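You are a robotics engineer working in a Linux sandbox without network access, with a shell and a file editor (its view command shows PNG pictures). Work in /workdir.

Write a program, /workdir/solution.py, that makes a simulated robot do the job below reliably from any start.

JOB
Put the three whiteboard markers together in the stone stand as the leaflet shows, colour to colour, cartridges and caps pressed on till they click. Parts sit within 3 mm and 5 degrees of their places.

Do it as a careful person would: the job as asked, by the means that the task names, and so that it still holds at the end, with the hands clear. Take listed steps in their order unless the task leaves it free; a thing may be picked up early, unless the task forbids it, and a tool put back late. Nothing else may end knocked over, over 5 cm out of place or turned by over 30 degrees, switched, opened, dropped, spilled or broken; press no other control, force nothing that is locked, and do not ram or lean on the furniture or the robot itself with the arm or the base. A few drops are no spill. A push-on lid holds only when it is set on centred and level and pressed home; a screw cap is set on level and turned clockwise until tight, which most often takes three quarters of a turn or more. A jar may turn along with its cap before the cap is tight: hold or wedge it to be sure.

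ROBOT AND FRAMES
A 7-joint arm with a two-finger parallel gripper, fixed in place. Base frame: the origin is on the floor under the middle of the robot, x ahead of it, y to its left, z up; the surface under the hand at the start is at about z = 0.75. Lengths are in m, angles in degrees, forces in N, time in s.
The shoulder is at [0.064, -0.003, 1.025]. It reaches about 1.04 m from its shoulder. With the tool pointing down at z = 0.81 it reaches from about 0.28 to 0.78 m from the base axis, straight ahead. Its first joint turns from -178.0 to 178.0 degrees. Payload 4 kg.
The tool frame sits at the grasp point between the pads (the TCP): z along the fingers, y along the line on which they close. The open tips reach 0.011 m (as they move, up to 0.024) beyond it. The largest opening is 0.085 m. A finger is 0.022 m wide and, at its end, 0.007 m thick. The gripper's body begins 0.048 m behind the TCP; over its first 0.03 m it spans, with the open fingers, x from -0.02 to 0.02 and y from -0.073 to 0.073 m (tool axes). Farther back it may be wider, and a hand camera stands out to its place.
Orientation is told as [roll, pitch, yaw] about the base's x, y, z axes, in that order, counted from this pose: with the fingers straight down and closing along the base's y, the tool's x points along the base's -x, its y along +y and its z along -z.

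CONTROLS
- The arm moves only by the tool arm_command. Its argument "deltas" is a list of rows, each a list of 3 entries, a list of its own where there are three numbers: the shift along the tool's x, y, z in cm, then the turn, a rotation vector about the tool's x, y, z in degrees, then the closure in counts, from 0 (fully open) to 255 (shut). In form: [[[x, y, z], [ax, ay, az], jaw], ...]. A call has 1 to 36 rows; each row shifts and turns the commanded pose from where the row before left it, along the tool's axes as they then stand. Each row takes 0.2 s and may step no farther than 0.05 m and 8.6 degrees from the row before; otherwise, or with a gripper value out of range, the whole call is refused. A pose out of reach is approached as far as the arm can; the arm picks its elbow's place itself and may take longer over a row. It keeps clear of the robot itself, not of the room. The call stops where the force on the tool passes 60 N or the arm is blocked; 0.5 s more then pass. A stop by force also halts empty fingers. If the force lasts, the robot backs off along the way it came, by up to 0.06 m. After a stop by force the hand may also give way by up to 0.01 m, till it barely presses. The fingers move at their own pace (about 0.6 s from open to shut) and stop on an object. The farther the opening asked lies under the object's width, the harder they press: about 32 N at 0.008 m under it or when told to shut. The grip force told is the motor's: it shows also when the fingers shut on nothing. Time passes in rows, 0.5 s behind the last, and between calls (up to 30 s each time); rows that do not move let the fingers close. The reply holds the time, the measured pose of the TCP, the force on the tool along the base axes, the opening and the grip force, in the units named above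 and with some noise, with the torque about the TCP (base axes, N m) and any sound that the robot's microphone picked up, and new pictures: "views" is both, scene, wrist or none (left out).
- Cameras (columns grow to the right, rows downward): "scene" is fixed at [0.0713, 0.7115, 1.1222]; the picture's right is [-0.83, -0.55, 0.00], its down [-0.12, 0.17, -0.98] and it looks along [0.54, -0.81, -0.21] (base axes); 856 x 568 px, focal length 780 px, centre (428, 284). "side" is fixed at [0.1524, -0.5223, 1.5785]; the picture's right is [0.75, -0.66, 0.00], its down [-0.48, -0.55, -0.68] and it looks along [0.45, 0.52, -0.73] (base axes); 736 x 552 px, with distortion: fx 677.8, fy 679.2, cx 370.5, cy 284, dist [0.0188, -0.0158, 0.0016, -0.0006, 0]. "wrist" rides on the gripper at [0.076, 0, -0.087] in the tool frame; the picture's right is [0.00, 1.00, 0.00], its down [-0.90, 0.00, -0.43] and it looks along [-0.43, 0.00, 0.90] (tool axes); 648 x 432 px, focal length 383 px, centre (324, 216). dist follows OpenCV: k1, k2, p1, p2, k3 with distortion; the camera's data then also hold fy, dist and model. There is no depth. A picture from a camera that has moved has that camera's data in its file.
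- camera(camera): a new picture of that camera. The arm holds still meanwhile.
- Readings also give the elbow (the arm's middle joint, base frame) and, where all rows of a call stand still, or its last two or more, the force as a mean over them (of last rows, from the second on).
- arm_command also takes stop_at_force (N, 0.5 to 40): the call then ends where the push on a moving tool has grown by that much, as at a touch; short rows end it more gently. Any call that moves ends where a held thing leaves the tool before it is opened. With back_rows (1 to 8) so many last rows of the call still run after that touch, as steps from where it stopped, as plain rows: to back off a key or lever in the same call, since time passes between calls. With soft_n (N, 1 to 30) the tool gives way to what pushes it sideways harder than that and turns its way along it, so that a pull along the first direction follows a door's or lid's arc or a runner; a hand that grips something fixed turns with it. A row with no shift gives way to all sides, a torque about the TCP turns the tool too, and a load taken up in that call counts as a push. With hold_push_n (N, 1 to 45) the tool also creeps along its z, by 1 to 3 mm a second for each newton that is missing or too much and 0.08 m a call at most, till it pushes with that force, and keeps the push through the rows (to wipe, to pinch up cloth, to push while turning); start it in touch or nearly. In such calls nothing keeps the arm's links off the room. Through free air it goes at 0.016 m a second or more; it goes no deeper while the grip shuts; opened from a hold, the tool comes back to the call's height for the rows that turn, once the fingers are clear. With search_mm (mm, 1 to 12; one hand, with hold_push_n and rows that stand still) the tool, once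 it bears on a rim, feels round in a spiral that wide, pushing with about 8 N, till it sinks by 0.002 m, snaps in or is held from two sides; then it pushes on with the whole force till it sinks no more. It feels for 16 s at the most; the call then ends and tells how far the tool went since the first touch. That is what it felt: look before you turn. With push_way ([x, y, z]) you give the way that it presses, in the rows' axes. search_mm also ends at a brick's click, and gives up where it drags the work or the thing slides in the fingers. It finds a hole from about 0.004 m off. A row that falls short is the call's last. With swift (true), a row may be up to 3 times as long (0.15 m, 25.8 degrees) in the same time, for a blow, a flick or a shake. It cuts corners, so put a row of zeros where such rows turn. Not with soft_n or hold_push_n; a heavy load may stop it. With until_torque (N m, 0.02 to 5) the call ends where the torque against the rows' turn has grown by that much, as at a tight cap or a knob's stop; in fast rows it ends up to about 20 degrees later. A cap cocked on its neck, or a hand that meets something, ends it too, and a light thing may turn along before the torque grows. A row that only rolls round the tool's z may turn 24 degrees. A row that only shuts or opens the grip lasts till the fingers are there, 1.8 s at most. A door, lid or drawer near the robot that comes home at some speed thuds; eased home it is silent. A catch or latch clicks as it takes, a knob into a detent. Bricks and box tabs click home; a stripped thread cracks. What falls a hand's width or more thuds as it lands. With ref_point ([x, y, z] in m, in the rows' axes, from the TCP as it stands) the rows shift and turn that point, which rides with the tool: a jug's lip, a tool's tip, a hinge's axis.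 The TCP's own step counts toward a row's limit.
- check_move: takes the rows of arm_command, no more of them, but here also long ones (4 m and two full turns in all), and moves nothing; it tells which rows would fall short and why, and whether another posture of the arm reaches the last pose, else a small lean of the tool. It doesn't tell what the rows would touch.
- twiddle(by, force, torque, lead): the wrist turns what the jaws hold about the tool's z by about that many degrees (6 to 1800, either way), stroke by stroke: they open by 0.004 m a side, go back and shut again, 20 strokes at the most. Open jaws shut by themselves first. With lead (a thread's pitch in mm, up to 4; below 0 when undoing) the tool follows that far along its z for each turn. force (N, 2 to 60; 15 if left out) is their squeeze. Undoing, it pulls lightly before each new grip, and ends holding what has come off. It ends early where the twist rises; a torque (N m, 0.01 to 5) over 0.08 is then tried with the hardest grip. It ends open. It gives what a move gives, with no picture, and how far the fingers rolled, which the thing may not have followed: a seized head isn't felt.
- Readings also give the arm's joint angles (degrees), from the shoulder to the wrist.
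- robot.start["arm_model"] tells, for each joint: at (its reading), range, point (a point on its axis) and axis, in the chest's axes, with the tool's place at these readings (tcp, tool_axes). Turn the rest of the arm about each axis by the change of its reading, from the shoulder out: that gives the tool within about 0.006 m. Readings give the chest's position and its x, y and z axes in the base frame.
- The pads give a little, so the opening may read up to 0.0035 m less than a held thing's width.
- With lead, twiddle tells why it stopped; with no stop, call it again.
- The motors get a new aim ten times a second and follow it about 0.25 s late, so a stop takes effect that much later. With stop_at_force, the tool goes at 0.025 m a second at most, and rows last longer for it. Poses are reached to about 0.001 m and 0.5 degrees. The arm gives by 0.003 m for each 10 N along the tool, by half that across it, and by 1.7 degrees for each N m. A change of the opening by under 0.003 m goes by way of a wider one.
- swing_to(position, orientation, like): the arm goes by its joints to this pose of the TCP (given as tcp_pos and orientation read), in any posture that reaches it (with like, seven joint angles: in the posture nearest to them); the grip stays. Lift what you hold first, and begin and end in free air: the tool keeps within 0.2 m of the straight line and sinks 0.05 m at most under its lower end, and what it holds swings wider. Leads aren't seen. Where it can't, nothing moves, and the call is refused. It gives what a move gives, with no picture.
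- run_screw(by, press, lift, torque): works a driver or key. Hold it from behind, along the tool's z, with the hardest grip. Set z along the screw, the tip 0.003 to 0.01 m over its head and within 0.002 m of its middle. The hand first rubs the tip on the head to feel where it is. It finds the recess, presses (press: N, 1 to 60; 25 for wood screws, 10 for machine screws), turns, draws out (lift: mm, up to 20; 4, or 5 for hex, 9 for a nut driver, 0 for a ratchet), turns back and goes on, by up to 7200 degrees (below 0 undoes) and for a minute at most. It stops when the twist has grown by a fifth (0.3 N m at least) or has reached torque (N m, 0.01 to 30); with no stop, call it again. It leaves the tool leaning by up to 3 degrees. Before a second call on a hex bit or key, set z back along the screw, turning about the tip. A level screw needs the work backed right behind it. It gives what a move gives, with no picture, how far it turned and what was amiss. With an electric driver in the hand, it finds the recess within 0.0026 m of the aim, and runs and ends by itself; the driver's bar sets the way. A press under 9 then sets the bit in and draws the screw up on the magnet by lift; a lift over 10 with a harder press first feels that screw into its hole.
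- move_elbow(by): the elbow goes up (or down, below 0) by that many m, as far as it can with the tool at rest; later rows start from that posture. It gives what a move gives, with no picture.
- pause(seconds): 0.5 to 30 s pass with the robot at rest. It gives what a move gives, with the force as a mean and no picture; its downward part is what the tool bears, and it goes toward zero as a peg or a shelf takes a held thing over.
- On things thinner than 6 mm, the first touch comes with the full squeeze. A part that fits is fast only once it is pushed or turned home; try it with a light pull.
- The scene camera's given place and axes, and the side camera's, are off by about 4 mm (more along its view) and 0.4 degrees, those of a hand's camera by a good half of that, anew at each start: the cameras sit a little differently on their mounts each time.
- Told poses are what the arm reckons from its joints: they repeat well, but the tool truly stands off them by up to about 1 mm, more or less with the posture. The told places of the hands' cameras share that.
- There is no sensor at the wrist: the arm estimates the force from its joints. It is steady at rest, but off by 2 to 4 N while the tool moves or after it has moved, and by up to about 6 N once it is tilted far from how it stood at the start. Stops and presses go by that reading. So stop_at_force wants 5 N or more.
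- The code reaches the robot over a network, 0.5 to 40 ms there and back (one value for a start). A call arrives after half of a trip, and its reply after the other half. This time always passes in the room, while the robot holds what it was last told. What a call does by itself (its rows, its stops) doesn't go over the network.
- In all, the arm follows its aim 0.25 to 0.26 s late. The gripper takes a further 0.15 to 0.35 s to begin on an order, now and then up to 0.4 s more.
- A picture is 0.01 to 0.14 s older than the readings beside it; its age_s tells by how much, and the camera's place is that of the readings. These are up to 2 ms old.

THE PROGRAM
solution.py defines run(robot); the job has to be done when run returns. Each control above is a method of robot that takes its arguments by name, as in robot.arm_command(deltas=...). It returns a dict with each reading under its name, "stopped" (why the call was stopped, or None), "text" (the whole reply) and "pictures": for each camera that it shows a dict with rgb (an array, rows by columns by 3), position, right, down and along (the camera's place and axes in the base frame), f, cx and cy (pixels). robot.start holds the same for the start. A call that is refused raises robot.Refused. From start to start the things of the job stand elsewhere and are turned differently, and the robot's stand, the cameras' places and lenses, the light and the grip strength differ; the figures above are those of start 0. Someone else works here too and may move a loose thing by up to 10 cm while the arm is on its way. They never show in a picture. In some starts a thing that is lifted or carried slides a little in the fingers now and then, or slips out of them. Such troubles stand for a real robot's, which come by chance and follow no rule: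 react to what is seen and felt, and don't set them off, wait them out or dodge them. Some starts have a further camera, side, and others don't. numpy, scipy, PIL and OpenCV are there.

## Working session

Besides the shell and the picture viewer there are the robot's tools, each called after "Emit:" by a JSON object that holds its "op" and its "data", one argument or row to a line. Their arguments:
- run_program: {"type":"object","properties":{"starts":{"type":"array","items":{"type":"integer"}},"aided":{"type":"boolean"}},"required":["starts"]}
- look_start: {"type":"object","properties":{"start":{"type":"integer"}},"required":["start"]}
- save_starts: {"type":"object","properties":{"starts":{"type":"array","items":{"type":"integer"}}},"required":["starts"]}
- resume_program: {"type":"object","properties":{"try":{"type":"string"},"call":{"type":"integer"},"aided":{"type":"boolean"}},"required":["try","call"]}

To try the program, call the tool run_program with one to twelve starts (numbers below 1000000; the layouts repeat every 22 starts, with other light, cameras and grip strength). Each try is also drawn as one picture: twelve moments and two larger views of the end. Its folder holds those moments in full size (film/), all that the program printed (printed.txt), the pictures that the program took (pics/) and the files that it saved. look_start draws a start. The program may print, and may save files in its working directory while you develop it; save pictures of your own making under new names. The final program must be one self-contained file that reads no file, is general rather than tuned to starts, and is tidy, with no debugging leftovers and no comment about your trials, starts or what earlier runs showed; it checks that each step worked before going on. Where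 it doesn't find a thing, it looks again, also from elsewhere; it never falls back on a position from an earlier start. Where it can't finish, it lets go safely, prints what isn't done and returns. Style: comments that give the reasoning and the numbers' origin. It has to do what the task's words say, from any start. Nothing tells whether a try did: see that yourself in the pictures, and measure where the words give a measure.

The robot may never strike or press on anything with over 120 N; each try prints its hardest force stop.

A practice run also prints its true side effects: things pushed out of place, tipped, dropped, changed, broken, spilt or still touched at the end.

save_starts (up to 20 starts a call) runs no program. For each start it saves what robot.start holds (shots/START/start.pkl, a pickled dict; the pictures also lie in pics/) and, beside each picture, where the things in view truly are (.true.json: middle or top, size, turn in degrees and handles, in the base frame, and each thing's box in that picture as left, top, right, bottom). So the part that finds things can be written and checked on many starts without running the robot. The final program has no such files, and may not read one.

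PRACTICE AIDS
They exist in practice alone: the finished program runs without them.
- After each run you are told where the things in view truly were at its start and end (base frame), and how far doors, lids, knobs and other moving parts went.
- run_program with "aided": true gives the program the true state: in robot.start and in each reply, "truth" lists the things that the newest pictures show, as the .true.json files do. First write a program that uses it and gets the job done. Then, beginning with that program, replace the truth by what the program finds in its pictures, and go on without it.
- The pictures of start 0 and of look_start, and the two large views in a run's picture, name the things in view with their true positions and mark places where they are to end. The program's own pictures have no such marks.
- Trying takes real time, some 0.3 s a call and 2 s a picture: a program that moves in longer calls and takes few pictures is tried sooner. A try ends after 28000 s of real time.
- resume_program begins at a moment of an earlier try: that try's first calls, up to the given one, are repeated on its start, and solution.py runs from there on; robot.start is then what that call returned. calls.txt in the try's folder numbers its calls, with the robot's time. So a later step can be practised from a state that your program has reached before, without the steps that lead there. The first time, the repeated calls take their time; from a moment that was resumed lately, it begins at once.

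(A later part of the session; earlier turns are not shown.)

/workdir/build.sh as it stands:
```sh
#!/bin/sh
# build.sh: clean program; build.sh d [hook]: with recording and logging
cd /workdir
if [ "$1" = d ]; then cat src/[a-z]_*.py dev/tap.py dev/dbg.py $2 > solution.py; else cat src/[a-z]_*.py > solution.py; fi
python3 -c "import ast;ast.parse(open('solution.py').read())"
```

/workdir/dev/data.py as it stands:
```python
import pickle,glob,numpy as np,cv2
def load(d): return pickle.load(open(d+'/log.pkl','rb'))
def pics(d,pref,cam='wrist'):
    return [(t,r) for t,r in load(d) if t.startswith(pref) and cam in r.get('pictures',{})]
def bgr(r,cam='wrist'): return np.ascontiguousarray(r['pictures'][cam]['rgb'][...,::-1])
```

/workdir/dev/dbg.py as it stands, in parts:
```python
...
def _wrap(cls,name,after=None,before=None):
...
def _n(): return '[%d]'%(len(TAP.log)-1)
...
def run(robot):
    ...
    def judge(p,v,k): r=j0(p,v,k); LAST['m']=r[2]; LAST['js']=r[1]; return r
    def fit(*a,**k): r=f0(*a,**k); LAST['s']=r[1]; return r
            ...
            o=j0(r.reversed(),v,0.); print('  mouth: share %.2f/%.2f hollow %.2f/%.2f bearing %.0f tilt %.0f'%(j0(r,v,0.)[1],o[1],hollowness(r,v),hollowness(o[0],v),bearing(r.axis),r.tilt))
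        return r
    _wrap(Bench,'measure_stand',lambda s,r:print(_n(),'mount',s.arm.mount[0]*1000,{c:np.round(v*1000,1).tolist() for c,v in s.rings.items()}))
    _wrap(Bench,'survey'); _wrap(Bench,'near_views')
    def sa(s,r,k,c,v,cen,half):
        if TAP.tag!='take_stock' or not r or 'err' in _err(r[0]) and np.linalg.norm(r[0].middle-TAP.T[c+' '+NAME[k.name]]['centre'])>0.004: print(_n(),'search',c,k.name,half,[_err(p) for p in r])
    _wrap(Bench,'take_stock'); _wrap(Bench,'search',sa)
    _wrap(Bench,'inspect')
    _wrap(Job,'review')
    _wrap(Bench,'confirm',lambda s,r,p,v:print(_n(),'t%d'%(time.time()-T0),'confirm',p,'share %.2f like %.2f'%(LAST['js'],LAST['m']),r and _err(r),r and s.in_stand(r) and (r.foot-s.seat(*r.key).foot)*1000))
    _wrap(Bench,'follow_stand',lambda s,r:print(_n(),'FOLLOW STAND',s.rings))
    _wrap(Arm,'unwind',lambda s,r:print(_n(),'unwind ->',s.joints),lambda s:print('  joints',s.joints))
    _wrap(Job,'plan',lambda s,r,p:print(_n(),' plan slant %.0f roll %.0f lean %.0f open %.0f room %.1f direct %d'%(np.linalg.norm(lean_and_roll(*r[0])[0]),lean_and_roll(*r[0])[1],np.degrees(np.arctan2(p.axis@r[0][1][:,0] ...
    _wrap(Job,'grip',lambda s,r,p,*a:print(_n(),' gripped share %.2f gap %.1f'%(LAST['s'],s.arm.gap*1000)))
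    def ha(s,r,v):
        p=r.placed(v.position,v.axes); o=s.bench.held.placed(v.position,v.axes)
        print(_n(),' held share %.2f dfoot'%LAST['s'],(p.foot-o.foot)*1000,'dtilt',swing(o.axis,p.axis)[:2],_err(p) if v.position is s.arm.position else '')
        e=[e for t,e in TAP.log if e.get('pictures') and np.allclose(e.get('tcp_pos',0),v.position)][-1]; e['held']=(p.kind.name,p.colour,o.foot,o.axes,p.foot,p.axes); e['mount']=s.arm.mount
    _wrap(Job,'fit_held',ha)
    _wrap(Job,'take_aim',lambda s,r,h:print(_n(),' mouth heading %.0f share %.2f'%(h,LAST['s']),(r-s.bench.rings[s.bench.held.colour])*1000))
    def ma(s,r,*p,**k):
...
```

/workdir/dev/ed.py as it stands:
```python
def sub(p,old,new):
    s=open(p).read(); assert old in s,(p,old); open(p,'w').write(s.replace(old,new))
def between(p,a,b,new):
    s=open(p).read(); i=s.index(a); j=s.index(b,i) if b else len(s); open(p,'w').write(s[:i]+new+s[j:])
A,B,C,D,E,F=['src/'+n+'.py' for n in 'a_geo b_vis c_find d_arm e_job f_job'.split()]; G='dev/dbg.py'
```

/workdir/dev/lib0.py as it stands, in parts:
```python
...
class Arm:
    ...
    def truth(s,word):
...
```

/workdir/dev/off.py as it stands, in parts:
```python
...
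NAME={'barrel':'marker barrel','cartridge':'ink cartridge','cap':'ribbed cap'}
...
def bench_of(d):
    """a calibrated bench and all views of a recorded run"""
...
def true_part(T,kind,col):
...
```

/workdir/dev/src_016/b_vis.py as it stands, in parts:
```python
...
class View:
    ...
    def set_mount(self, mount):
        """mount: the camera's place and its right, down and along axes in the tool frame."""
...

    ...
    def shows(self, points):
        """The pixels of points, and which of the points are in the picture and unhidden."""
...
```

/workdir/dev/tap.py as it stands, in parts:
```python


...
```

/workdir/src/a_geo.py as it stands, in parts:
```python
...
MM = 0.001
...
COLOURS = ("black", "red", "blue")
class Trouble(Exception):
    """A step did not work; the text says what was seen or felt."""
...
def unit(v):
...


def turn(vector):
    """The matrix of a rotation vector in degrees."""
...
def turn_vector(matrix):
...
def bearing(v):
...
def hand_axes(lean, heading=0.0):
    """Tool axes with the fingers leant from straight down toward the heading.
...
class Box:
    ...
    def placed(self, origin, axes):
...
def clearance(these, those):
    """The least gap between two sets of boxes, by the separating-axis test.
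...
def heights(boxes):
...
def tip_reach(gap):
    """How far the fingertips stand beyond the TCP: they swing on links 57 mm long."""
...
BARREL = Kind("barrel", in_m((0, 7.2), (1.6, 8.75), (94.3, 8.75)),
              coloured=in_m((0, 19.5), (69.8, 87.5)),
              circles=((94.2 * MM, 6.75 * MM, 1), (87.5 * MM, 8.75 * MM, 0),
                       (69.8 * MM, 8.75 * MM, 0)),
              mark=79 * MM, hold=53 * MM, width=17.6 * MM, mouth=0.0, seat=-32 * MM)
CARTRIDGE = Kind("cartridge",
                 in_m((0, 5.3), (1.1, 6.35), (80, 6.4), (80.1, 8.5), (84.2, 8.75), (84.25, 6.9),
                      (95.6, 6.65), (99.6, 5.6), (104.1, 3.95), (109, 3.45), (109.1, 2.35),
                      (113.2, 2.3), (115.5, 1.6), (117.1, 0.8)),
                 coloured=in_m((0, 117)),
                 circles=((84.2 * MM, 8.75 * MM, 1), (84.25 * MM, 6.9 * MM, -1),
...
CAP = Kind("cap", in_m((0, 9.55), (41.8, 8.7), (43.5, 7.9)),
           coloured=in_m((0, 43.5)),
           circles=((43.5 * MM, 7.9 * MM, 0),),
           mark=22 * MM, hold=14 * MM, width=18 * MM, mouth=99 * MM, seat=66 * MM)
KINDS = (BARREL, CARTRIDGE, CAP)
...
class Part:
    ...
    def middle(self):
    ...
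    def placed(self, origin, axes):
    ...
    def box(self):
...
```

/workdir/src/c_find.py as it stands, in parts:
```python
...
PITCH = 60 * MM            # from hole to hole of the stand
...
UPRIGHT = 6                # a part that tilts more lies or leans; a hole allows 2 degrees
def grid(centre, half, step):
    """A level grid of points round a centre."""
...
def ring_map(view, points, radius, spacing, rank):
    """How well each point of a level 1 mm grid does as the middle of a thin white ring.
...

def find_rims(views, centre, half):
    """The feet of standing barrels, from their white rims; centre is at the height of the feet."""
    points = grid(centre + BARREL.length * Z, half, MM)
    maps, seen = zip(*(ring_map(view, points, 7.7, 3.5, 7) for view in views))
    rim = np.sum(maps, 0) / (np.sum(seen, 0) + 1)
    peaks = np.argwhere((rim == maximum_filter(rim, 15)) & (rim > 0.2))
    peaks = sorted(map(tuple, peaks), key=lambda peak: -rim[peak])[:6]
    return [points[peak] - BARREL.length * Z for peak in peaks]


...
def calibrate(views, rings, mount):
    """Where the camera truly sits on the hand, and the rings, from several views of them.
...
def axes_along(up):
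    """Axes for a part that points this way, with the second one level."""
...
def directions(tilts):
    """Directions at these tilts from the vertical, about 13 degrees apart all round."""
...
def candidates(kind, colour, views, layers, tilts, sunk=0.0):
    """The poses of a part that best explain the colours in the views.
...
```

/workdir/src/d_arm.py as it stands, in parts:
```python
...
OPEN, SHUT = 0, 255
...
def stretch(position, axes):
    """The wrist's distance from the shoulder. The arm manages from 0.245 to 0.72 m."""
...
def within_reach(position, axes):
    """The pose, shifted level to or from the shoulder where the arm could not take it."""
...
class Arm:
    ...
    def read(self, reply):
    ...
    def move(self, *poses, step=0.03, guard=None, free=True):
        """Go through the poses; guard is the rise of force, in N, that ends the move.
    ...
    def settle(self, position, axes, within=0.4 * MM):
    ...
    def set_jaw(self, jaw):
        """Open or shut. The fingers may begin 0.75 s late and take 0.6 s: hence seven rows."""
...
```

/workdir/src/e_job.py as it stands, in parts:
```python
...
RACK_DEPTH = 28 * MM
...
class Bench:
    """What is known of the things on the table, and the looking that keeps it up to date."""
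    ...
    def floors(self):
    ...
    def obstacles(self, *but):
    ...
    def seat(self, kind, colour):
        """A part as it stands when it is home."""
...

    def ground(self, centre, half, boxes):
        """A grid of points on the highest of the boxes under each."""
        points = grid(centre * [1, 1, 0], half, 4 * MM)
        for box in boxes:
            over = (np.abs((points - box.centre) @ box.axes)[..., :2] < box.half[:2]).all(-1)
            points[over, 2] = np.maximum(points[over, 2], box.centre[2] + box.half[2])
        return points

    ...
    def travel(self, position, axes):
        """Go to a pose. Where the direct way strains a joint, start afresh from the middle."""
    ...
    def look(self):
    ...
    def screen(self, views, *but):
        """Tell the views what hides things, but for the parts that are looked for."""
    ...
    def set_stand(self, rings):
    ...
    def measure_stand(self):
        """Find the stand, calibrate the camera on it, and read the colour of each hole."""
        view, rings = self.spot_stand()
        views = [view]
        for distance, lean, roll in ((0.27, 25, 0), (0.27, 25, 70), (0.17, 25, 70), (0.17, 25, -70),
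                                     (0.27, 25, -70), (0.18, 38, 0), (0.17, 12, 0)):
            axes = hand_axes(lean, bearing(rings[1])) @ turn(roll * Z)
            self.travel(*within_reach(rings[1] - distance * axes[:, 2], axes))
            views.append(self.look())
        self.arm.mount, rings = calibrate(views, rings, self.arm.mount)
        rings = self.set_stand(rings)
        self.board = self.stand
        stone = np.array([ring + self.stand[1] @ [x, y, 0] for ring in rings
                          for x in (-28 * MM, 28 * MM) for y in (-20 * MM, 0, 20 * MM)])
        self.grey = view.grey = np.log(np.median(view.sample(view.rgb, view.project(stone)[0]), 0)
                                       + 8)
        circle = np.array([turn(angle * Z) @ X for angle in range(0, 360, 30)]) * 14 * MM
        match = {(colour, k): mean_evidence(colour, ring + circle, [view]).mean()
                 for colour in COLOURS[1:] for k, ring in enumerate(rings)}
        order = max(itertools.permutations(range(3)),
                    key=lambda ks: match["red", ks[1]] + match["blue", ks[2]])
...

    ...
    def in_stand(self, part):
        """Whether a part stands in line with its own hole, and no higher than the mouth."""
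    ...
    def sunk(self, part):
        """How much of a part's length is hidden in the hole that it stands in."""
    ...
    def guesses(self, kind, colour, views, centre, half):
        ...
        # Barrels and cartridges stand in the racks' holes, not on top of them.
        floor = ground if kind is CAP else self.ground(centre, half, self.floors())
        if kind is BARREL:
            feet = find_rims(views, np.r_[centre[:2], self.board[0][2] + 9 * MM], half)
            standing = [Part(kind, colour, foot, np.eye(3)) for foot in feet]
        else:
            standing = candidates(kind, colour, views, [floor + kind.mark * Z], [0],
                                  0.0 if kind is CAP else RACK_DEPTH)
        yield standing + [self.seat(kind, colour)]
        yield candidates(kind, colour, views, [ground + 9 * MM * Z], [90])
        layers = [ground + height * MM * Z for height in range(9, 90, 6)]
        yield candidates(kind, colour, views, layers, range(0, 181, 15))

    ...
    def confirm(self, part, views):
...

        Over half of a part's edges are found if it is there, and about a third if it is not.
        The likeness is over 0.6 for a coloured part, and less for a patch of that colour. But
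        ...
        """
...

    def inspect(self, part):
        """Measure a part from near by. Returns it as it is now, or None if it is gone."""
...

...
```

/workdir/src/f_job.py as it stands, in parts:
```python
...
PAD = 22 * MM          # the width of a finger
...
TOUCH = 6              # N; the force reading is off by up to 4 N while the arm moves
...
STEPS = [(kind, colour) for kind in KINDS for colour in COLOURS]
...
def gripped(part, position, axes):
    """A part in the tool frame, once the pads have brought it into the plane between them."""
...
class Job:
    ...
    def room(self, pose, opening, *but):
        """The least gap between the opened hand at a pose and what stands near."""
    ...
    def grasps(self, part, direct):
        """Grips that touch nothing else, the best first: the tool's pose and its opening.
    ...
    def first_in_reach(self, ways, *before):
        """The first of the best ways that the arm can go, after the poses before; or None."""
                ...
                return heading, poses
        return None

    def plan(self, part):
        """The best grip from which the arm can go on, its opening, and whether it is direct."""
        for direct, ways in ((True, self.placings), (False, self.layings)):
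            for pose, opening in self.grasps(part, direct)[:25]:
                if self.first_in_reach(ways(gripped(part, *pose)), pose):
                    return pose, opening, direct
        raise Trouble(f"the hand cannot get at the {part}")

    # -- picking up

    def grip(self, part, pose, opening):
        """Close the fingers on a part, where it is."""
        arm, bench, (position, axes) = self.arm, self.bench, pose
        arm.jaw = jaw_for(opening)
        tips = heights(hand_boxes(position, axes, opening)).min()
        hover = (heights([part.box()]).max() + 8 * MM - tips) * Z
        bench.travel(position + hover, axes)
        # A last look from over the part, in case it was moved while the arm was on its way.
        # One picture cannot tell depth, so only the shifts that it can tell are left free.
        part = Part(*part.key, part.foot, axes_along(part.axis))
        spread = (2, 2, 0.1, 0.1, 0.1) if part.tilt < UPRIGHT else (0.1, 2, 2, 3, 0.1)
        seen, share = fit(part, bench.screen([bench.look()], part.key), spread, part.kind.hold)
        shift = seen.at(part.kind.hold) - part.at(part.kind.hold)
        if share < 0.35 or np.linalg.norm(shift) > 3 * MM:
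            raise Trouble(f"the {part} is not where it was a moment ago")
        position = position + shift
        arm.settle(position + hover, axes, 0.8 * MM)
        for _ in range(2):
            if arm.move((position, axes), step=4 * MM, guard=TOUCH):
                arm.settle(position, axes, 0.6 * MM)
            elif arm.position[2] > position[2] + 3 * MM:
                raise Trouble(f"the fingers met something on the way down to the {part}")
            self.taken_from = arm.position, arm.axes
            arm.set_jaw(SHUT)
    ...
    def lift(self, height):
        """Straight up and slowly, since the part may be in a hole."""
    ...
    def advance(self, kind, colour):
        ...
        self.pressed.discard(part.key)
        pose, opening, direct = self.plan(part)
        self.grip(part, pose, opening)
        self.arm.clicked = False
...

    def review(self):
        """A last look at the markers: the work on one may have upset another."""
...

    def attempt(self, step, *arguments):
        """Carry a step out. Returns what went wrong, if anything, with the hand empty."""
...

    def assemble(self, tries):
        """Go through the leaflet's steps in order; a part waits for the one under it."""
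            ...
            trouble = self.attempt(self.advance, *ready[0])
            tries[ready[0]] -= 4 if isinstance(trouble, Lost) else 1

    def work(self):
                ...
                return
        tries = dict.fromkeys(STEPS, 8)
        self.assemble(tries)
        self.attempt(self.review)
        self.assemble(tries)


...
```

View /workdir/pics/t.png

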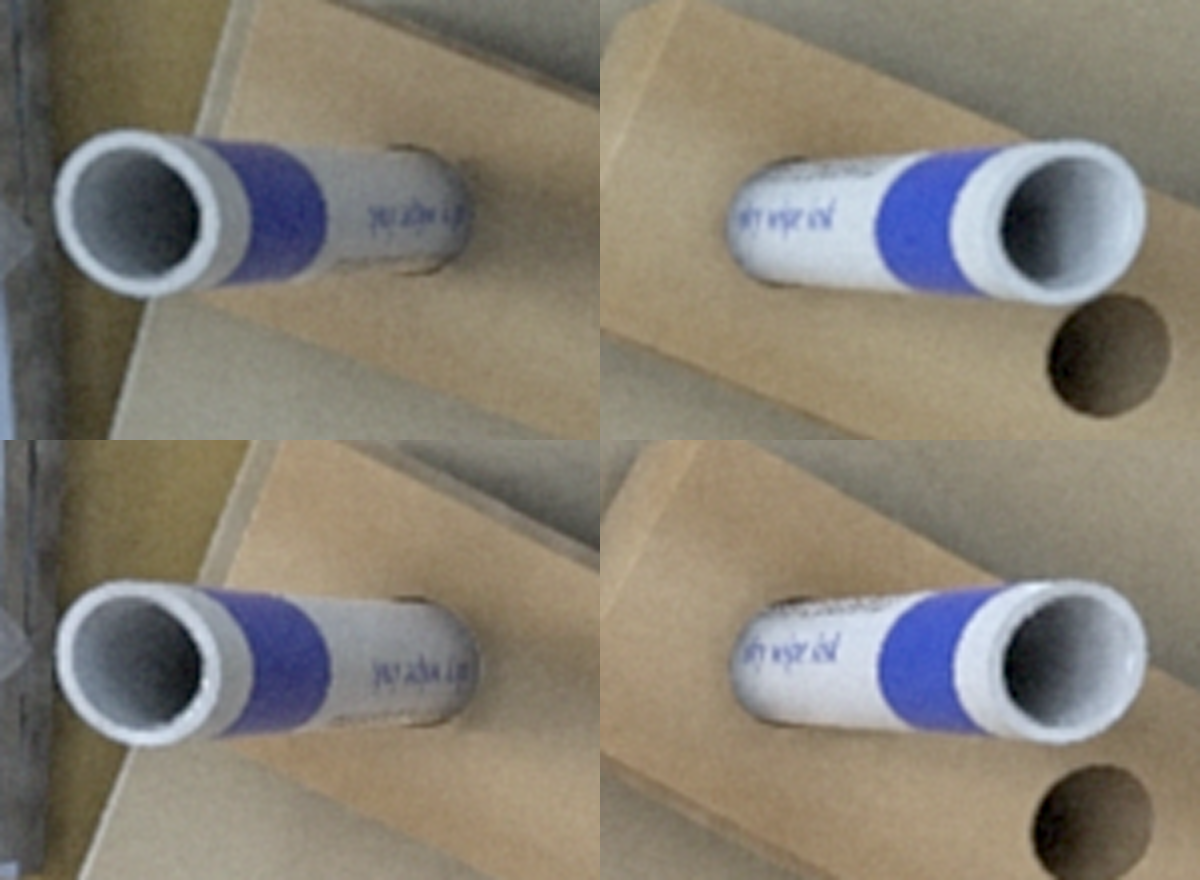

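```bash
cd /workdir; cat > dev/t22.py <<'E'
exec(open('dev/off.py').read())
import re
for d in sys.argv[1:]:
    b,vs,T=bench_of(d); m0=b.arm.mount; told=vs[0].mount; true=np.array([v for v in vs if 'stone marker stand' in v.truth][0].truth['stone marker stand']['centre'])
    cal=[v for v in vs if v.tag=='measure_stand']; sur=[v for v in vs if v.tag=='survey'][:12]; rings=list(b.rings.values())
    sur=[v for v in sur if v.shows(np.array(rings))[1].all()]
    out=d[-3:]+' n%d'%len(sur)
    for name,V in (('std',cal),('sur',cal+sur)):
        for v in vs: v.set_mount(told)
        m,r=calibrate(V,rings,told)
        for v in vs: v.set_mount(m)
        sh=[];er=[]
        for l in open(d+'/out.txt'):
            x=re.match(r'\[(\d+)\] t\d+ confirm (\w+) (\w+) ',l)
            if x and 'None None' not in l and 'tilt9' not in l and len(sh)<14:
                n=int(x[1]); W=[v for v in vs if v.i in (n-2,n)]; T=W[-1].truth; k={k.name:k for k in KINDS}[x[3]]
                b.parts={(kk,cc):true_part(T,kk,cc) for kk in KINDS for cc in COLOURS if T.get(cc+' '+NAME[kk.name],{}).get('tilt',9)<5}
                if (k,x[2]) not in b.parts: continue
                p0=b.parts[k,x[2]]; b.screen(W,p0.key); p,s=fit(p0,W,(4,4,4,1,1),(b.sunk(p0)+k.length)/2,4*MM); sh.append(s); er.append(np.linalg.norm((p.middle-p0.middle)[:2])*1000)
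                for v in W: v.depth=None
        out+=' | %s rot%s yaw %.2f err %s share %.2f/%.2f e%.1f'%(name,turn_vector(told[1].T@m[1]),bearing(r[0]-r[2])-90,((r[1]-true)*1000-[0,0,21]).round(1),min(sh),np.mean(sh),np.mean(er))
    print(out,flush=True); del vs,cal,sur,V,W,b
E
python3 dev/t22.py runs/019_start*
```

```text
221 n3 | std rot[0.2  0.03 0.1 ] yaw -0.06 err [-0.1 -0.1  0.4] share 0.65/0.73 e0.3 | sur rot[0.2  0.09 0.07] yaw 0.00 err [-0.1 -0.1  0.4] share 0.68/0.75 e0.3
222 n3 | std rot[ 0.13 -0.08 -0.15] yaw 0.05 err [ 0.3 -0.1  0.2] share 0.62/0.77 e0.4 | sur rot[ 0.11 -0.09 -0.11] yaw 0.00 err [ 0.2 -0.1  0.2] share 0.66/0.78 e0.4
223 n3 | std rot[-0.08 -0.09  0.04] yaw -0.02 err [ 0.8 -0.2  0.4] share 0.72/0.79 e0.9 | sur rot[-0.1  -0.05  0.02] yaw 0.02 err [ 0.7 -0.2  0.5] share 0.72/0.79 e0.8
225 n3 | std rot[-0.06  0.4  -0.15] yaw 0.02 err [ 0.1 -0.1 -0.7] share 0.64/0.72 e0.4 | sur rot[-0.09  0.32 -0.12] yaw -0.04 err [ 0.1 -0.2 -0.9] share 0.61/0.71 e0.4
227 n3 | std rot[ 0.17  0.3  -0.03] yaw 0.09 err [ 0.2 -0.2  0.3] share 0.70/0.74 e0.5 | sur rot[0.15 0.25 0.13] yaw -0.08 err [ 0.2 -0.2  0.3] share 0.69/0.76 e0.5
228 n3 | std rot[-0.03  0.16  0.13] yaw -0.14 err [-0.5 -0.1  0.1] share 0.57/0.70 e0.3 | sur rot[0.01 0.11 0.03] yaw -0.05 err [-0.6 -0.1  0.2] share 0.66/0.76 e0.4
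229 n3 | std rot[ 0.3  -0.19 -0.19] yaw -0.17 err [0.4 0.7 0.1] share 0.52/0.59 e0.6 | sur rot[ 0.27 -0.11 -0.48] yaw 0.13 err [0.3 0.7 0.1] share 0.56/0.69 e0.8
230 n3 | std rot[-0.13 -0.05  0.21] yaw -0.41 err [ 0.7 -0.8 -0. ] share 0.47/0.54 e1.3 | sur rot[-0.13 -0.06 -0.01] yaw -0.16 err [ 0.7 -0.8  0.1] share 0.63/0.72 e1.2
232 n3 | std rot[-0.04  0.17  0.01] yaw 0.06 err [-0.8 -0.7  0.5] share 0.50/0.69 e0.7 | sur rot[-0.02  0.05  0.18] yaw -0.14 err [-0.8 -0.7  0.6] share 0.66/0.74 e0.7
233 n3 | std rot[-0.1   0.38 -0.25] yaw 0.01 err [-1.1 -1.4  0.5] share 0.61/0.72 e1.7 | sur rot[-0.08  0.2  -0.13] yaw -0.16 err [-1.1 -1.5  0.5] share 0.72/0.78 e1.8
236 n3 | std rot[-0.26  0.16  0.03] yaw -0.12 err [ 0.5 -0.2 -0.3] share 0.73/0.77 e0.6 | sur rot[-0.22  0.14 -0.01] yaw -0.10 err [ 0.5 -0.3 -0.1] share 0.75/0.78 e0.5
238 n3 | std rot[-0.16 -0.27 -0.18] yaw -0.12 err [ 1.1 -0.9  1.7] share 0.66/0.73 e1.4 | sur rot[-0.23 -0.2  -0.16] yaw -0.11 err [ 1.1 -0.9  1.6] share 0.66/0.73 e1.4
```

```bash
cd /workdir; cat > dev/t23.py <<'E'
exec(open('dev/off.py').read())
import re,collections
R=collections.defaultdict(list)
def both(p0,W,b):
    b.screen(W,p0.key); piv=(b.sunk(p0)+p0.kind.length)/2
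    p,s=fit(p0,W,(4,4,4,1,1),piv,4*MM)
    s2=np.mean([fit(p,[v],(0.7,0.7,0.1,0.1,0.1),piv,1.5*MM)[1] for v in W])
    return s,s2,b.in_stand(p)
for d in sys.argv[1:]:
    b,vs,T=bench_of(d); seen=set()
    for l in open(d+'/out.txt'):
        x=re.match(r'\[(\d+)\] t\d+ confirm (\w+) (\w+) ',l)
        if x and 'None None' not in l and 'False' not in l and (x[2],x[3]) not in seen:
            seen.add((x[2],x[3])); n=int(x[1]); W=[v for v in vs if v.i in (n-2,n)]; T=W[-1].truth; k={k.name:k for k in KINDS}[x[3]]
            b.parts={(kk,cc):true_part(T,kk,cc) for kk in KINDS for cc in COLOURS if T.get(cc+' '+NAME[kk.name],{}).get('tilt',9)<5}
            R['true '+k.name].append(both(b.seat(k,x[2]),W,b))
            if k is not CAP: k2=KINDS[KINDS.index(k)+1]; R['false '+k2.name].append(both(b.seat(k2,x[2]),W,b))
            if k is BARREL and x[2]!='blue': R['false barrel'].append(both(b.seat(k,COLOURS[COLOURS.index(x[2])+1]),W,b))
            for v in W: v.depth=None; v.maps={}
    del vs,W,b
for k in sorted(R):
    a=np.array(R[k]); a=a[a[:,2]>0]; print(k,len(a),'joint',np.percentile(a[:,0],(0,10,50,90,100)),'each',np.percentile(a[:,1],(0,10,50,90,100)))
E
python3 dev/t23.py runs/019_start*
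```

```text
false barrel 4 joint [0.19 0.19 0.22 0.25 0.25] each [0.22 0.22 0.27 0.31 0.31]
false cap 36 joint [0.14 0.17 0.23 0.3  0.34] each [0.13 0.16 0.25 0.31 0.33]
false cartridge 36 joint [0.15 0.2  0.23 0.27 0.29] each [0.17 0.21 0.24 0.28 0.32]
true barrel 36 joint [0.5  0.61 0.72 0.75 0.77] each [0.69 0.71 0.75 0.76 0.77]
true cap 36 joint [0.56 0.66 0.75 0.81 0.89] each [0.66 0.72 0.77 0.83 0.89]
true cartridge 36 joint [0.51 0.58 0.73 0.8  0.84] each [0.63 0.66 0.77 0.82 0.84]
```

```bash
cd /workdir; cat > /tmp/e.py <<'E'
exec(open('dev/ed.py').read())
between(E,'''        for distance, lean, roll in ((0.27''','''        self.arm.mount, rings = calibrate''','''        # Steps aside bring the rings to the picture's edges, where the camera's own roll shows.
        for distance, lean, roll, aside in (
                (0.27, 25, 0, 0.16), (0.27, 25, 0, -0.16), (0.27, 25, 70, 0), (0.17, 25, 70, 0),
                (0.17, 25, -70, 0), (0.27, 25, -70, 0), (0.18, 38, 0, 0), (0.17, 12, 0, 0)):
            axes = hand_axes(lean, bearing(rings[1])) @ turn(roll * Z)
            self.travel(*within_reach(rings[1] + axes @ [0, aside, -distance], axes))
            views.append(self.look())
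''')
between(E,'''        Over half of a part's edges are found''','''    def inspect(''','''        Over 0.6 of a part's edges are found if it is there, and a third at most if it is not.
        The likeness is over 0.6 for a coloured part, and less for a patch of that colour. But
        black hardly stands out from the dark stone, and in the stand the edges alone must do.
        """
        seen, share, like = judge(part, self.screen(views, part.key), self.sunk(part))
        # The arm stands up to 1 mm off its readings, so each view may shift the part a little.
        share = max(share, np.mean([fit(seen, [view], (0.7, 0.7, 0.1, 0.1, 0.1),
                                        reach=1.5 * MM)[1] for view in views]))
        alike = like > (0.2 if part.colour == "black" else 0.55) or self.in_stand(seen)
        return seen if share > 0.47 and alike or share * like > 0.32 else None

''')
sub(C,'''def find_rims(views, centre, half):
    """The feet of standing barrels, from their white rims; centre is at the height of the feet."""
    points = grid(centre + BARREL.length * Z, half, MM)
    maps, seen = zip(*(ring_map(view, points, 7.7, 3.5, 7) for view in views))
''','''def find_rims(views, floor):
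    """The points of a 1 mm grid on which barrels stand, as told by their white rims."""
    maps, seen = zip(*(ring_map(view, floor + BARREL.length * Z, 7.7, 3.5, 7) for view in views))
''')
sub(C,'''    return [points[peak] - BARREL.length * Z for peak in peaks]''','''    return [floor[peak] for peak in peaks]''')
sub(E,'''    def ground(self, centre, half, boxes):
        """A grid of points on the highest of the boxes under each."""
        points = grid(centre * [1, 1, 0], half, 4 * MM)
''','''    def ground(self, centre, half, boxes, step=4 * MM):
        """A grid of points on the highest of the boxes under each."""
        points = grid(centre * [1, 1, 0], half, step)
''')
between(E,'''        floor = ground if kind is CAP else''','''        yield standing +''','''        if kind is BARREL:
            feet = find_rims(views, self.ground(centre, half, self.floors(), 1 * MM))
            standing = [Part(kind, colour, foot, np.eye(3)) for foot in feet]
        elif kind is CARTRIDGE:
            marks = self.ground(centre, half, self.floors()) + kind.mark * Z
            standing = candidates(kind, colour, views, [marks], [0], RACK_DEPTH)
        else:
            standing = candidates(kind, colour, views, [ground + kind.mark * Z], [0])
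''')
between(F,'''    def review(self):''','''    def attempt(''','')
sub(F,'''        self.attempt(self.review)
        self.assemble(tries)
''','''        # The work on one marker may have upset another: look at each once more.
        self.done -= {(CAP, colour) for colour in COLOURS}
        self.assemble({key: count + 1 for key, count in tries.items()})
''')
sub(G,"    _wrap(Job,'review')\n","")
E
python3 /tmp/e.py; ./build.sh; ls shots | tr '\n' ' '; python3 - <<'E'
import json,glob,numpy as np
rows=[]
for s in range(22):
    T={}
    for f in glob.glob('shots/%d/pics/*.true.json'%s):
        j=json.load(open(f)); j=j if isinstance(j,list) else j.get('things',j)
        for x in j: T[x['name']]=x
    if 'stone marker stand' not in T: print(s,'no stand',len(T)); continue
    S=np.array(T['stone marker stand']['centre'])
    print(s,S[:2],[(tuple(int(a) for a in np.round((np.array(T[n]['centre'])-[*S[:2],.75])*1000)),T[n]['tilt']) for n in ('black ribbed cap','red ribbed cap','blue ribbed cap') if n in T])
E
```

```text
0 1 10 11 12 13 14 15 16 17 18 19 2 20 21 3 4 5 6 7 8 9 0 no stand 10
1 no stand 10
2 no stand 9
3 no stand 10
4 [ 0.7  -0.12] [((-25, -230, 31), 0), ((-122, -236, 31), 0), ((-138, -346, 22), 0)]
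5 no stand 11
6 [0.65 0.03] [((74, -151, 31), 0), ((-184, -79, 22), 0), ((-164, -264, 22), 0)]
7 [0.6  0.03] [((128, -359, 22), 0), ((-174, 27, 9), 91), ((116, 77, 31), 0)]
8 no stand 10
9 [ 0.7  -0.02] [((-6, -343, 22), 0), ((-177, -254, 22), 0), ((-37, -189, 31), 0)]
10 no stand 10
11 [ 0.65 -0.02] [((77, -56, 31), 0), ((-66, 109, 31), 0), ((-93, 171, 31), 0)]
12 no stand 10
13 [ 0.6  -0.02] [((-55, -219, 31), 0), ((-118, -196, 31), 0), ((-121, -317, 31), 0)]
14 no stand 11
15 no stand 10
16 [0.6  0.23] [((114, -231, 31), 0), ((-142, -344, 9), 91), ((-111, -164, 31), 0)]
17 [ 0.65 -0.17] [((-78, 0, 31), 0), ((-25, -246, 31), 0), ((-32, -198, 31), 0)]
18 [ 0.75 -0.07] [((-174, 31, 22), 0), ((-132, -3, 31), 0), ((-98, 2, 31), 0)]
19 [ 0.6  -0.07] [((-7, -175, 31), 0), ((115, -111, 31), 0), ((105, 14, 31), 0)]
20 no stand 9
21 [0.6  0.13] [((-18, -166, 31), 0), ((119, -106, 31), 0), ((-66, -102, 31), 0)]
```

```bash
cd /workdir; cat > dev/t24.py <<'E'
exec(open('dev/off.py').read())
class A: gap=0.03
def job(S):
    b=Bench(A()); j=Job.__new__(Job); j.bench=b; j.arm=b.arm
    r=b.set_stand([np.r_[S,0.801]+k*PITCH*Y for k in (1,0,-1)]); b.board=b.stand; b.rings=dict(zip(COLOURS,r))
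    b.parts={(k,c):b.seat(k,c) for k in (BARREL,CARTRIDGE) for c in COLOURS}; b.parts[CAP,'black']=b.seat(CAP,'black')
    return j,b
def verdict(j,p):
    for direct,ways,ch in ((True,j.placings,'.'),(False,j.layings,'i')):
        for pose,o in j.grasps(p,direct)[:25]:
            if ways(gripped(p,*pose)): return ch
    return 'X'
if __name__=='__main__' and len(sys.argv)>1:
  j,b=job([float(a) for a in sys.argv[1:3]]); t=time.time()
  for x in (135,120,100,75,50,0,-15,-50,-62,-90,-185):
    row=''
    for y in (175,150,115,80,30,0,-60,-112,-122,-160,-188,-250,-307,-365):
        z=9 if abs(x)<145 and abs(y)<320 else 0
        p=Part(CAP,'red',b.stand[0]+np.r_[x,y,z]*MM,np.eye(3))
        row+=' ' if clearance([p.box()],b.obstacles())<0 else verdict(j,p)
    print('%5d'%x,row,flush=True)
  print(time.time()-t)
E
(python3 dev/t24.py 0.75 -0.17 > /tmp/a.txt &  python3 dev/t24.py 0.6 -0.02 > /tmp/b.txt; wait); paste /tmp/a.txt /tmp/b.txt
```

```text
  135 ............XX	  135 ..............
  120 ............iX	  120 ..............
  100 ......X......X	  100 ..............
   75 ....XXX......i	   75 ..............
   50 ...XXXXXi   ..	   50 ...XXXX..   ..
    0   i    Xi.....	    0   i    i......
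  -15   i    Xi.....	  -15   i    i......
  -50   .iiii.......	  -50   .iiii.......
  -62 ......... ....	  -62 ......... ....
  -90 ..............	  -90 ..............
 -185 ..............	 -185 ..............
90.4305031299591	137.1225824356079
```

```bash
cd /workdir; cat > /tmp/e.py <<'E'
exec(open('dev/ed.py').read())
sub(F,'''        """The best grip from which the arm can go on, its opening, and whether it is direct."""
''','''        """The best grip that the arm can go on from, its opening and its directness; or None."""
''')
sub(F,'''        raise Trouble(f"the hand cannot get at the {part}")

    # -- picking up
''','''        return None

    # -- picking up

    def rake(self, part):
        """Draw a part that is hemmed in toward the open, with the shut fingers on its top."""
        arm, bench = self.arm, self.bench
        ways = directions([90]) if part.tilt < UPRIGHT else axes_along(part.axis)[:, 1] * [[1], [-1]]
        way = max(ways, key=lambda way: clearance([part.placed(20 * MM * way, np.eye(3)).box()],
                                                  bench.obstacles(part.key)))
        top, options = np.r_[part.middle[:2], heights([part.box()]).max()], []
        for lean, swivel, back, aside in itertools.product(
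                (0, 10, -10, 20, -20), (0, 90, 180, 270), (8, 4, 0, -4, -7), (0, 8, -8)):
            axes = hand_axes(lean, bearing(way) + swivel)
            tips = top + MM * (aside * np.cross(Z, way) - back * way)
            position = tips - tip_reach(0) * axes[:, 2]
            # A part rolls half as far as the fingers go, and must not roll out from under them.
            stroke = 2 * (PAD / 2 + (back - 1) * MM) * way
            poses = [(position - 5 * MM * Z + share * stroke, axes) for share in (0, 1)]
            if all(self.room(pose, 0, part.key) > 1 * MM and 0.25 < stretch(*pose) < 0.712
                   for pose in poses):
                cost = abs(lean) / 10 + 9 * (swivel % 180 > 0) + (abs(aside) - back) / 4
                options.append((cost, stroke, poses))
        found = self.first_in_reach([option[1:] for option in sorted(options, key=lambda o: o[0])])
        if not found:
            raise Trouble(f"the hand cannot get at the {part}")
        stroke, (position, axes) = found[0], found[1][0]
        arm.set_jaw(SHUT)
        bench.travel(position + 15 * MM * Z, axes)
        arm.settle(position + 15 * MM * Z, axes)
        arm.move((position - 5 * MM * Z, axes), step=1.5 * MM, guard=TOUCH - 1, free=False)
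        pressed = arm.position - 3 * MM * Z    # about 4 N
        arm.move((pressed, axes), (pressed + stroke, axes), step=2 * MM, free=False)
        self.lift(20 * MM)
''')
sub(F,'''        pose, opening, direct = self.plan(part)
''','''        grasp = self.plan(part)
        if not grasp:
            self.rake(part)
            return
        pose, opening, direct = grasp
''')
sub(F,"tries = dict.fromkeys(STEPS, 8)","tries = dict.fromkeys(STEPS, 12)")
sub(F,"-= 4 if isinstance","-= 6 if isinstance")
sub(G,"_wrap(Job,'plan',lambda s,r,p:print(","_wrap(Job,'rake',lambda s,r,p:print(_n(),' RAKED',p,(p.middle-s.bench.stand[0])*1000,p.axis,'tcp',(s.arm.position-s.bench.stand[0])*1000,s.arm.axes[:,2]))\n    _wrap(Job,'plan',lambda s,r,p:r and print(")
E
python3 /tmp/e.py; cat > dev/t25.py <<'E'
import sys; a=sys.argv; sys.argv=a[:1]
exec(open('dev/t24.py').read())
class Done(Exception): pass
for S,kind,mid,ax in (((.6,-.07),CARTRIDGE,(8.4,-178,17.6),(0,-1,0)),((.65,-.17),CARTRIDGE,(-58,42,16.2),(0.2,1,0)),((.65,0),BARREL,(-46,0,17.8),(0,1,0)),((.65,0),BARREL,(46,0,17.8),(0,1,0)),((.65,0),CAP,(47,0,18.5),(0,1,0)),((.65,0),CAP,(-9.9,-30.1,72.7),(0,0,1)),((.65,0),CAP,(-14.6,20.6,72.7),(0,0,1)),((.65,0),CAP,(0,30,72.7),(0,0,1)),((.65,0),CAP,(0,30,60.5),(1,0,0)),((.65,0),CAP,(-20,30,60.5),(0,1,0)),((.65,0),BARREL,(-19,0,59.8),(0,1,0)),((.65,0),BARREL,(148,0,12),(0,1,0)),((.65,0),CAP,(50,0,30.7),(0,0,1)),((.75,0),CAP,(75,0,30.7),(0,0,1))):
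    j,b=job(S); up=unit(np.array(ax,float)); p=Part(kind,'red',b.stand[0]+np.array(mid)*MM-up*kind.length/2,axes_along(up))
    if kind is not CAP: b.parts.pop((CAP,'black')); b.parts.pop((CARTRIDGE,'red'))
    if kind is BARREL: b.parts={(BARREL,'black'):b.seat(BARREL,'black')}
    def fir(ways):
        print(kind.name,mid,ax,verdict(j,p),len(ways),ways and (ways[0][0]*1000,ways[0][1][0][1][:,2],ways[0][1][0][1][:,0])); raise Done
    j.first_in_reach=fir
    try: j.rake(p)
    except Done: pass
E
python3 dev/t25.py
```

```text
cartridge (8.4, -178, 17.6) (0, -1, 0) X 42 (array([-12.,  -0.,   0.]), array([ 0.,  0., -1.]), array([-1., -0.,  0.]))
cartridge (-58, 42, 16.2) (0.2, 1, 0) X 54 (array([-27.46,   5.49,   0.  ]), array([ 0.17, -0.03, -0.98]), array([-0.97,  0.19, -0.17]))
barrel (-46, 0, 17.8) (0, 1, 0) X 30 (array([-6.,  0.,  0.]), array([ 0.,  0., -1.]), array([-1.,  0.,  0.]))
barrel (46, 0, 17.8) (0, 1, 0) X 12 (array([ 6., -0., -0.]), array([ 0.,  0., -1.]), array([1., 0., 0.]))
cap (47, 0, 18.5) (0, 1, 0) X 0 []
cap (-9.9, -30.1, 72.7) (0, 0, 1) X 10 (array([36.,  0.,  0.]), array([ 0.,  0., -1.]), array([0., 1., 0.]))
cap (-14.6, 20.6, 72.7) (0, 0, 1) X 0 []
cap (0, 30, 72.7) (0, 0, 1) X 0 []
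cap (0, 30, 60.5) (1, 0, 0) X 0 []
cap (-20, 30, 60.5) (0, 1, 0) X 36 (array([-28.,   0.,   0.]), array([ 0.34, -0.  , -0.94]), array([ 0.94, -0.  ,  0.34]))
barrel (-19, 0, 59.8) (0, 1, 0) i 264 (array([-36.,   0.,   0.]), array([ 0.,  0., -1.]), array([-1.,  0.,  0.]))
barrel (148, 0, 12) (0, 1, 0) X 33 (array([-20.,   0.,   0.]), array([ 0.17, -0.  , -0.98]), array([-0.98,  0.  , -0.17]))
cap (50, 0, 30.7) (0, 0, 1) X 16 (array([20.,  0.,  0.]), array([ 0.,  0., -1.]), array([1., 0., 0.]))
cap (75, 0, 30.7) (0, 0, 1) X 0 []
```

```bash
cd /workdir; cat > /tmp/e.py <<'E'
exec(open('dev/ed.py').read())
between(F,'''        arm, bench = self.arm, self.bench
        ways = directions([90])''','''        arm.set_jaw(SHUT)
        bench.travel(position + 15''','''        arm, bench = self.arm, self.bench
        top, options = np.r_[part.middle[:2], heights([part.box()]).max()], []
        across = bench.stand[1][:, 0] if part.tilt < UPRIGHT else unit(np.cross(Z, part.axis))
        way = max((-across, across), key=lambda way: clearance(
            [part.placed(20 * MM * way, np.eye(3)).box()], bench.obstacles(part.key)))
        for lean, swivel, back in itertools.product((0, 10, -10, 20, -20), (0, 180), range(-7, 9)):
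            # The fingers start `back` mm behind its crest. It rolls half as far as they go, and
            # must not roll out from under them.
            axes = hand_axes(lean, bearing(way) + swivel)
            start = top - back * MM * way - tip_reach(0) * axes[:, 2]
            poses = [(start + stroke * way, axes) for stroke in (0, PAD + 2 * (back - 1) * MM)]
            if all(self.room(pose, 0, part.key) > 1.5 * MM and 0.25 < stretch(*pose) < 0.712
                   for pose in poses):
                options.append((abs(lean) / 3 - back, poses))
        found = self.first_in_reach(sorted(options, key=lambda option: option[0]))
        if not found:
            raise Trouble(f"the hand cannot get at the {part}")
        (position, axes), (end, _) = found[1]
''')
sub(F,'''        arm.move((position - 5 * MM * Z, axes), step=1.5 * MM, guard=TOUCH - 1, free=False)
        pressed = arm.position - 3 * MM * Z    # about 4 N
        arm.move((pressed, axes), (pressed + stroke, axes), step=2 * MM, free=False)
''','''        arm.move((position - 8 * MM * Z, axes), step=1.5 * MM, guard=TOUCH - 1, free=False)
        level = arm.position[2] - 3 * MM    # a press of about 4 N
        arm.move(*((np.r_[point[:2], level], axes) for point in (position, end)),
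                 step=2 * MM, free=False)
''')
sub('dev/t25.py',"ways[0][0]*1000,","(ways[0][1][1][0]-ways[0][1][0][0])*1000,")
E
python3 /tmp/e.py; python3 dev/t25.py; ./build.sh d; grep -n -A3 "DROP red cart" runs/018_start80/out.txt | cut -c1-150; grep -n -A3 "DROP blue cart" runs/018_start83/out.txt | cut -c1-150; sed -n '238,248p' runs/018_start80/calls.txt | cut -c1-120; cat dev/tap.py
```

```text
cartridge (8.4, -178, 17.6) (0, -1, 0) X 28 (array([-12.,   0.,   0.]), array([ 0.,  0., -1.]), array([-1., -0.,  0.]))
cartridge (-58, 42, 16.2) (0.2, 1, 0) X 45 (array([-33.34,   6.67,   0.  ]), array([ 0.17, -0.03, -0.98]), array([-0.97,  0.19, -0.17]))
barrel (-46, 0, 17.8) (0, 1, 0) X 26 (array([-12.,   0.,   0.]), array([ 0.,  0., -1.]), array([-1.,  0.,  0.]))
barrel (46, 0, 17.8) (0, 1, 0) X 10 (array([12.,  0.,  0.]), array([ 0.,  0., -1.]), array([1., 0., 0.]))
cap (47, 0, 18.5) (0, 1, 0) X 0 []
cap (-9.9, -30.1, 72.7) (0, 0, 1) X 8 (array([-12.,   0.,   0.]), array([ 0.34,  0.  , -0.94]), array([0.94, 0.  , 0.34]))
cap (-14.6, 20.6, 72.7) (0, 0, 1) X 16 (array([-20.,   0.,   0.]), array([ 0.34,  0.  , -0.94]), array([0.94, 0.  , 0.34]))
cap (0, 30, 72.7) (0, 0, 1) X 0 []
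cap (0, 30, 60.5) (1, 0, 0) X 0 []
cap (-20, 30, 60.5) (0, 1, 0) X 38 (array([-32.,   0.,   0.]), array([ 0.34, -0.  , -0.94]), array([ 0.94, -0.  ,  0.34]))
barrel (-19, 0, 59.8) (0, 1, 0) i 140 (array([36.,  0.,  0.]), array([ 0.,  0., -1.]), array([1., 0., 0.]))
barrel (148, 0, 12) (0, 1, 0) X 41 (array([-26.,   0.,   0.]), array([ 0.17, -0.  , -0.98]), array([-0.98,  0.  , -0.17]))
cap (50, 0, 30.7) (0, 0, 1) X 16 (array([20.,  0.,  0.]), array([ 0.,  0., -1.]), array([1., 0., 0.]))
cap (75, 0, 30.7) (0, 0, 1) X 0 []
61:[239] DROP red cartridge at [-10.8 -64.1 165.1]
62-Trouble: the red cartridge slipped out of the fingers.
63-[244] t526 confirm red cartridge share 0.16 like -0.01 None None
64-[252] search red cartridge (0.13, 0.13) ['err[-0.6  1.8  0. ] tilt88.5/88', 'err[-0.6 13.8 -0.5] tilt92.6/88', 'err[-0.6 34.3 -1.8] tilt93.8/88']
75:[290] DROP blue cartridge at [-48.4 -16.  165. ]
76-Trouble: the blue cartridge slipped out of the fingers.
77-[295] t674 confirm blue cartridge share 0.07 like 0.00 None None
78-[303] search blue cartridge (0.13, 0.13) ['err[-0.7  1.1 -0.4] tilt88.5/88', 'err[ -3.1 -12.3  -1.2] tilt90.6/88', 'err[ 6.8 36.7 -7.5] tilt99.7/88
238 337.6 s arm_command
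239 339.9 s arm_command
240 342.2 s arm_command
241 343.8 s arm_command
242 344.5 s arm_command
243 346.6 s arm_command
244 347.3 s arm_command
245 348.8 s arm_command
246 349.5 s arm_command
247 351.4 s arm_command
248 352.2 s arm_command


# ---- development only: records every call
import pickle, sys
class Tap:
    def __init__(s,r): s.r=r; s.start=r.start; s.Refused=r.Refused; s.log=[('start',dict(r.start))]; s.tag=''; s.spent={}; s.T={}; s.note(r.start)
    def note(s,rep):
        for t in rep.get('truth',[]) or []: s.T[t['name']]=t
    def __getattr__(s,n):
        def f(**k):
            t0=time.time(); rep=getattr(s.r,n)(**k); e=s.spent.setdefault(n+('_pic' if 'views' in k else ''),[0,0]); e[0]+=1; e[1]=round(e[1]+time.time()-t0,1); s.note(rep); d=dict(rep); d['call']=n
            if d.get('pictures'):
                d['pictures']={c:dict(p,rgb=cv2.imencode('.png',p['rgb'])[1]) for c,p in d['pictures'].items()}
            s.log.append((s.tag,d)); return rep
        return f
    def save(s): pickle.dump(s.log,open('log.pkl','wb'))
```

Emit:
{"op": "resume_program", "data": {
  "try": "018_start80",
  "call": 244,
  "aided": true
}}

```text
start 80: the program ran to its end; ended at 1202 s after 497 calls; force stops 0; side effects: none; picture: runs/020_start80/film.png
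truly, at the start (base frame, m): black marker barrel middle [0.58, 0.145, 0.806], turned -90.0 degrees; red marker barrel middle [0.58, 0.09, 0.806], turned -90.0 degrees; blue marker barrel middle [0.58, 0.2, 0.806], turned -90.0 degrees; black ink cartridge middle [0.64, -0.34, 0.817], turned -90.0 degrees; black ribbed cap middle [0.68, -0.293, 0.781], turned 152.0 degrees; red ink cartridge middle [0.64, -0.23, 0.817], turned -90.0 degrees; red ribbed cap middle [0.731, -0.06, 0.781], turned -26.0 degrees; blue ink cartridge middle [0.64, -0.285, 0.817], turned -90.0 degrees; blue ribbed cap middle [0.535, -0.372, 0.781], turned 17.0 degrees; stone marker stand middle [0.6, -0.07, 0.78], turned -90.0 degrees; marker work board middle [0.6, -0.07, 0.768], turned -90.0 degrees; wooden bead middle [0.543, 0.28, 0.771], turned 10.0 degrees; marker leaflet middle [0.852, -0.06, 0.883], turned -90.0 degrees; wooden bead middle [0.529, 0.287, 0.771], turned -14.0 degrees; wooden bead middle [0.515, 0.294, 0.771], turned -40.0 degrees; paper drawer middle [0.389, -0.248, 0.649], slid to 0.0 (shut 0.0, open 0.3)
truly, at the end (base frame, m): black marker barrel middle [0.6, -0.01, 0.816], turned -152.0 degrees; red marker barrel middle [0.6, -0.071, 0.816], turned -103.0 degrees; blue marker barrel middle [0.6, -0.131, 0.816], turned -101.0 degrees; black ink cartridge middle [0.6, -0.01, 0.842], turned -103.0 degrees; black ribbed cap middle [0.68, -0.293, 0.781], turned 152.0 degrees; red ink cartridge middle [0.6, -0.071, 0.842], turned -164.0 degrees; red ribbed cap middle [0.6, -0.071, 0.889], turned -25.0 degrees; blue ink cartridge middle [0.6, -0.131, 0.842], turned -60.0 degrees; blue ribbed cap middle [0.6, -0.131, 0.889], turned 63.0 degrees; stone marker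 stand middle [0.6, -0.07, 0.78], turned -90.0 degrees; marker work board middle [0.6, -0.07, 0.768], turned -90.0 degrees; marker leaflet middle [0.852, -0.06, 0.883], turned -90.0 degrees; wooden bead middle [0.543, 0.28, 0.771], turned 10.0 degrees; wooden bead middle [0.529, 0.287, 0.771], turned -14.0 degrees; wooden bead middle [0.551, 0.293, 0.771], turned 135.0 degrees; wooden bead middle [0.515, 0.294, 0.771], turned -40.0 degrees
truly, parts that move: paper drawer slides from 0 (shut) to 300 (open) mm: 0 at the start, 0 to 0 on the way, 0 at the end; case lid turns from 0 (shut) to 170 (open) degrees: -0 at the start, -0 to -0 on the way, -0 at the end
ago.
Trouble: the black barrel is not where it was a moment ago.
Trouble: the black barrel is not where it was a moment ago.
Trouble: the black barrel is not where it was a moment ago.
Trouble: the black barrel is not where it was a moment ago.
Trouble: the black barrel is not where it was a moment ago.
Trouble: the black barrel is not where it was a moment ago.
Trouble: the black barrel is not where it was a moment ago.
Trouble: the black barrel is not where it was a moment ago.
Trouble: the black barrel is not where it was a moment ago.
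Not in place: black barrel, black cartridge, black cap
```

Emit:
{"op": "resume_program", "data": {
  "try": "018_start113",
  "call": 353,
  "aided": true
}}

```text
start 113: the program ran to its end; ended at 1929 s after 786 calls; force stops 0; side effects: none; picture: runs/021_start113/film.png
truly, at the start (base frame, m): black marker barrel middle [0.63, 0.195, 0.806], turned -90.0 degrees; red marker barrel middle [0.63, 0.14, 0.806], turned -90.0 degrees; blue marker barrel middle [0.63, 0.25, 0.806], turned -90.0 degrees; black ink cartridge middle [0.69, -0.29, 0.817], turned -90.0 degrees; black ribbed cap middle [0.514, -0.363, 0.759], turned 168.0 degrees; red ink cartridge middle [0.69, -0.18, 0.817], turned -90.0 degrees; red ribbed cap middle [0.737, -0.019, 0.781], turned 64.0 degrees; blue ink cartridge middle [0.69, -0.235, 0.817], turned -90.0 degrees; blue ribbed cap middle [0.649, -0.24, 0.781], turned 31.0 degrees; stone marker stand middle [0.65, -0.02, 0.78], turned -90.0 degrees; marker work board middle [0.65, -0.02, 0.768], turned -90.0 degrees; paper drawer middle [0.439, -0.198, 0.649], slid to 0.0 (shut 0.0, open 0.3)
truly, at the end (base frame, m): black marker barrel middle [0.65, 0.039, 0.816], turned -148.0 degrees; red marker barrel middle [0.649, -0.02, 0.816], turned -105.0 degrees; blue marker barrel middle [0.65, -0.08, 0.816], turned 30.0 degrees; black ink cartridge middle [0.65, 0.039, 0.842], turned 2.0 degrees; black ribbed cap middle [0.651, 0.039, 0.889], turned -106.0 degrees; red ink cartridge middle [0.649, -0.02, 0.842], turned -45.0 degrees; red ribbed cap middle [0.635, 0.0, 0.823], turned 71.0 degrees; blue ink cartridge middle [0.65, -0.08, 0.842], turned 60.0 degrees; blue ribbed cap middle [0.65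, -0.08, 0.889], turned 31.0 degrees; stone marker stand middle [0.65, -0.02, 0.78], turned -90.0 degrees; marker work board middle [0.65, -0.02, 0.768], turned -90.0 degrees; marker leaflet middle [0.902, -0.01, 0.883], turned -90.0 degrees
truly, parts that move: paper drawer slides from 0 (shut) to 300 (open) mm: 0 at the start, 0 to 0 on the way, 0 at the end; binder clip lever turns from 0 (shut) to 38 (open) degrees: -0 at the start, -0 to -0 on the way, -0 at the end; case lid turns from 0 (shut) to 170 (open) degrees: -0 at the start, -0 to -0 on the way, -0 at the end; upper notebook cover turns from 0 (shut) to 178 (open) degrees: -0 at the start, -0 to -0 on the way, -0 at the end; lower notebook cover turns from 0 (shut) to 178 (open) degrees: -0 at the start, -0 to -0 on the way, -0 at the end
seen.
Trouble: the red barrel is nowhere to be seen.
Trouble: the black cartridge is nowhere to be seen.
Trouble: the hand cannot get at the black cartridge.
Trouble: the hand cannot get at the black cartridge.
Trouble: the hand cannot get at the black cartridge.
Trouble: the hand cannot get at the black cartridge.
Trouble: the hand cannot get at the black cartridge.
Trouble: the hand cannot get at the black cartridge.
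Trouble: the red barrel is nowhere to be seen.
Trouble: the hand cannot get at the black cartridge.
Not in place: red barrel, black cartridge, red cartridge, black cap, red cap
```

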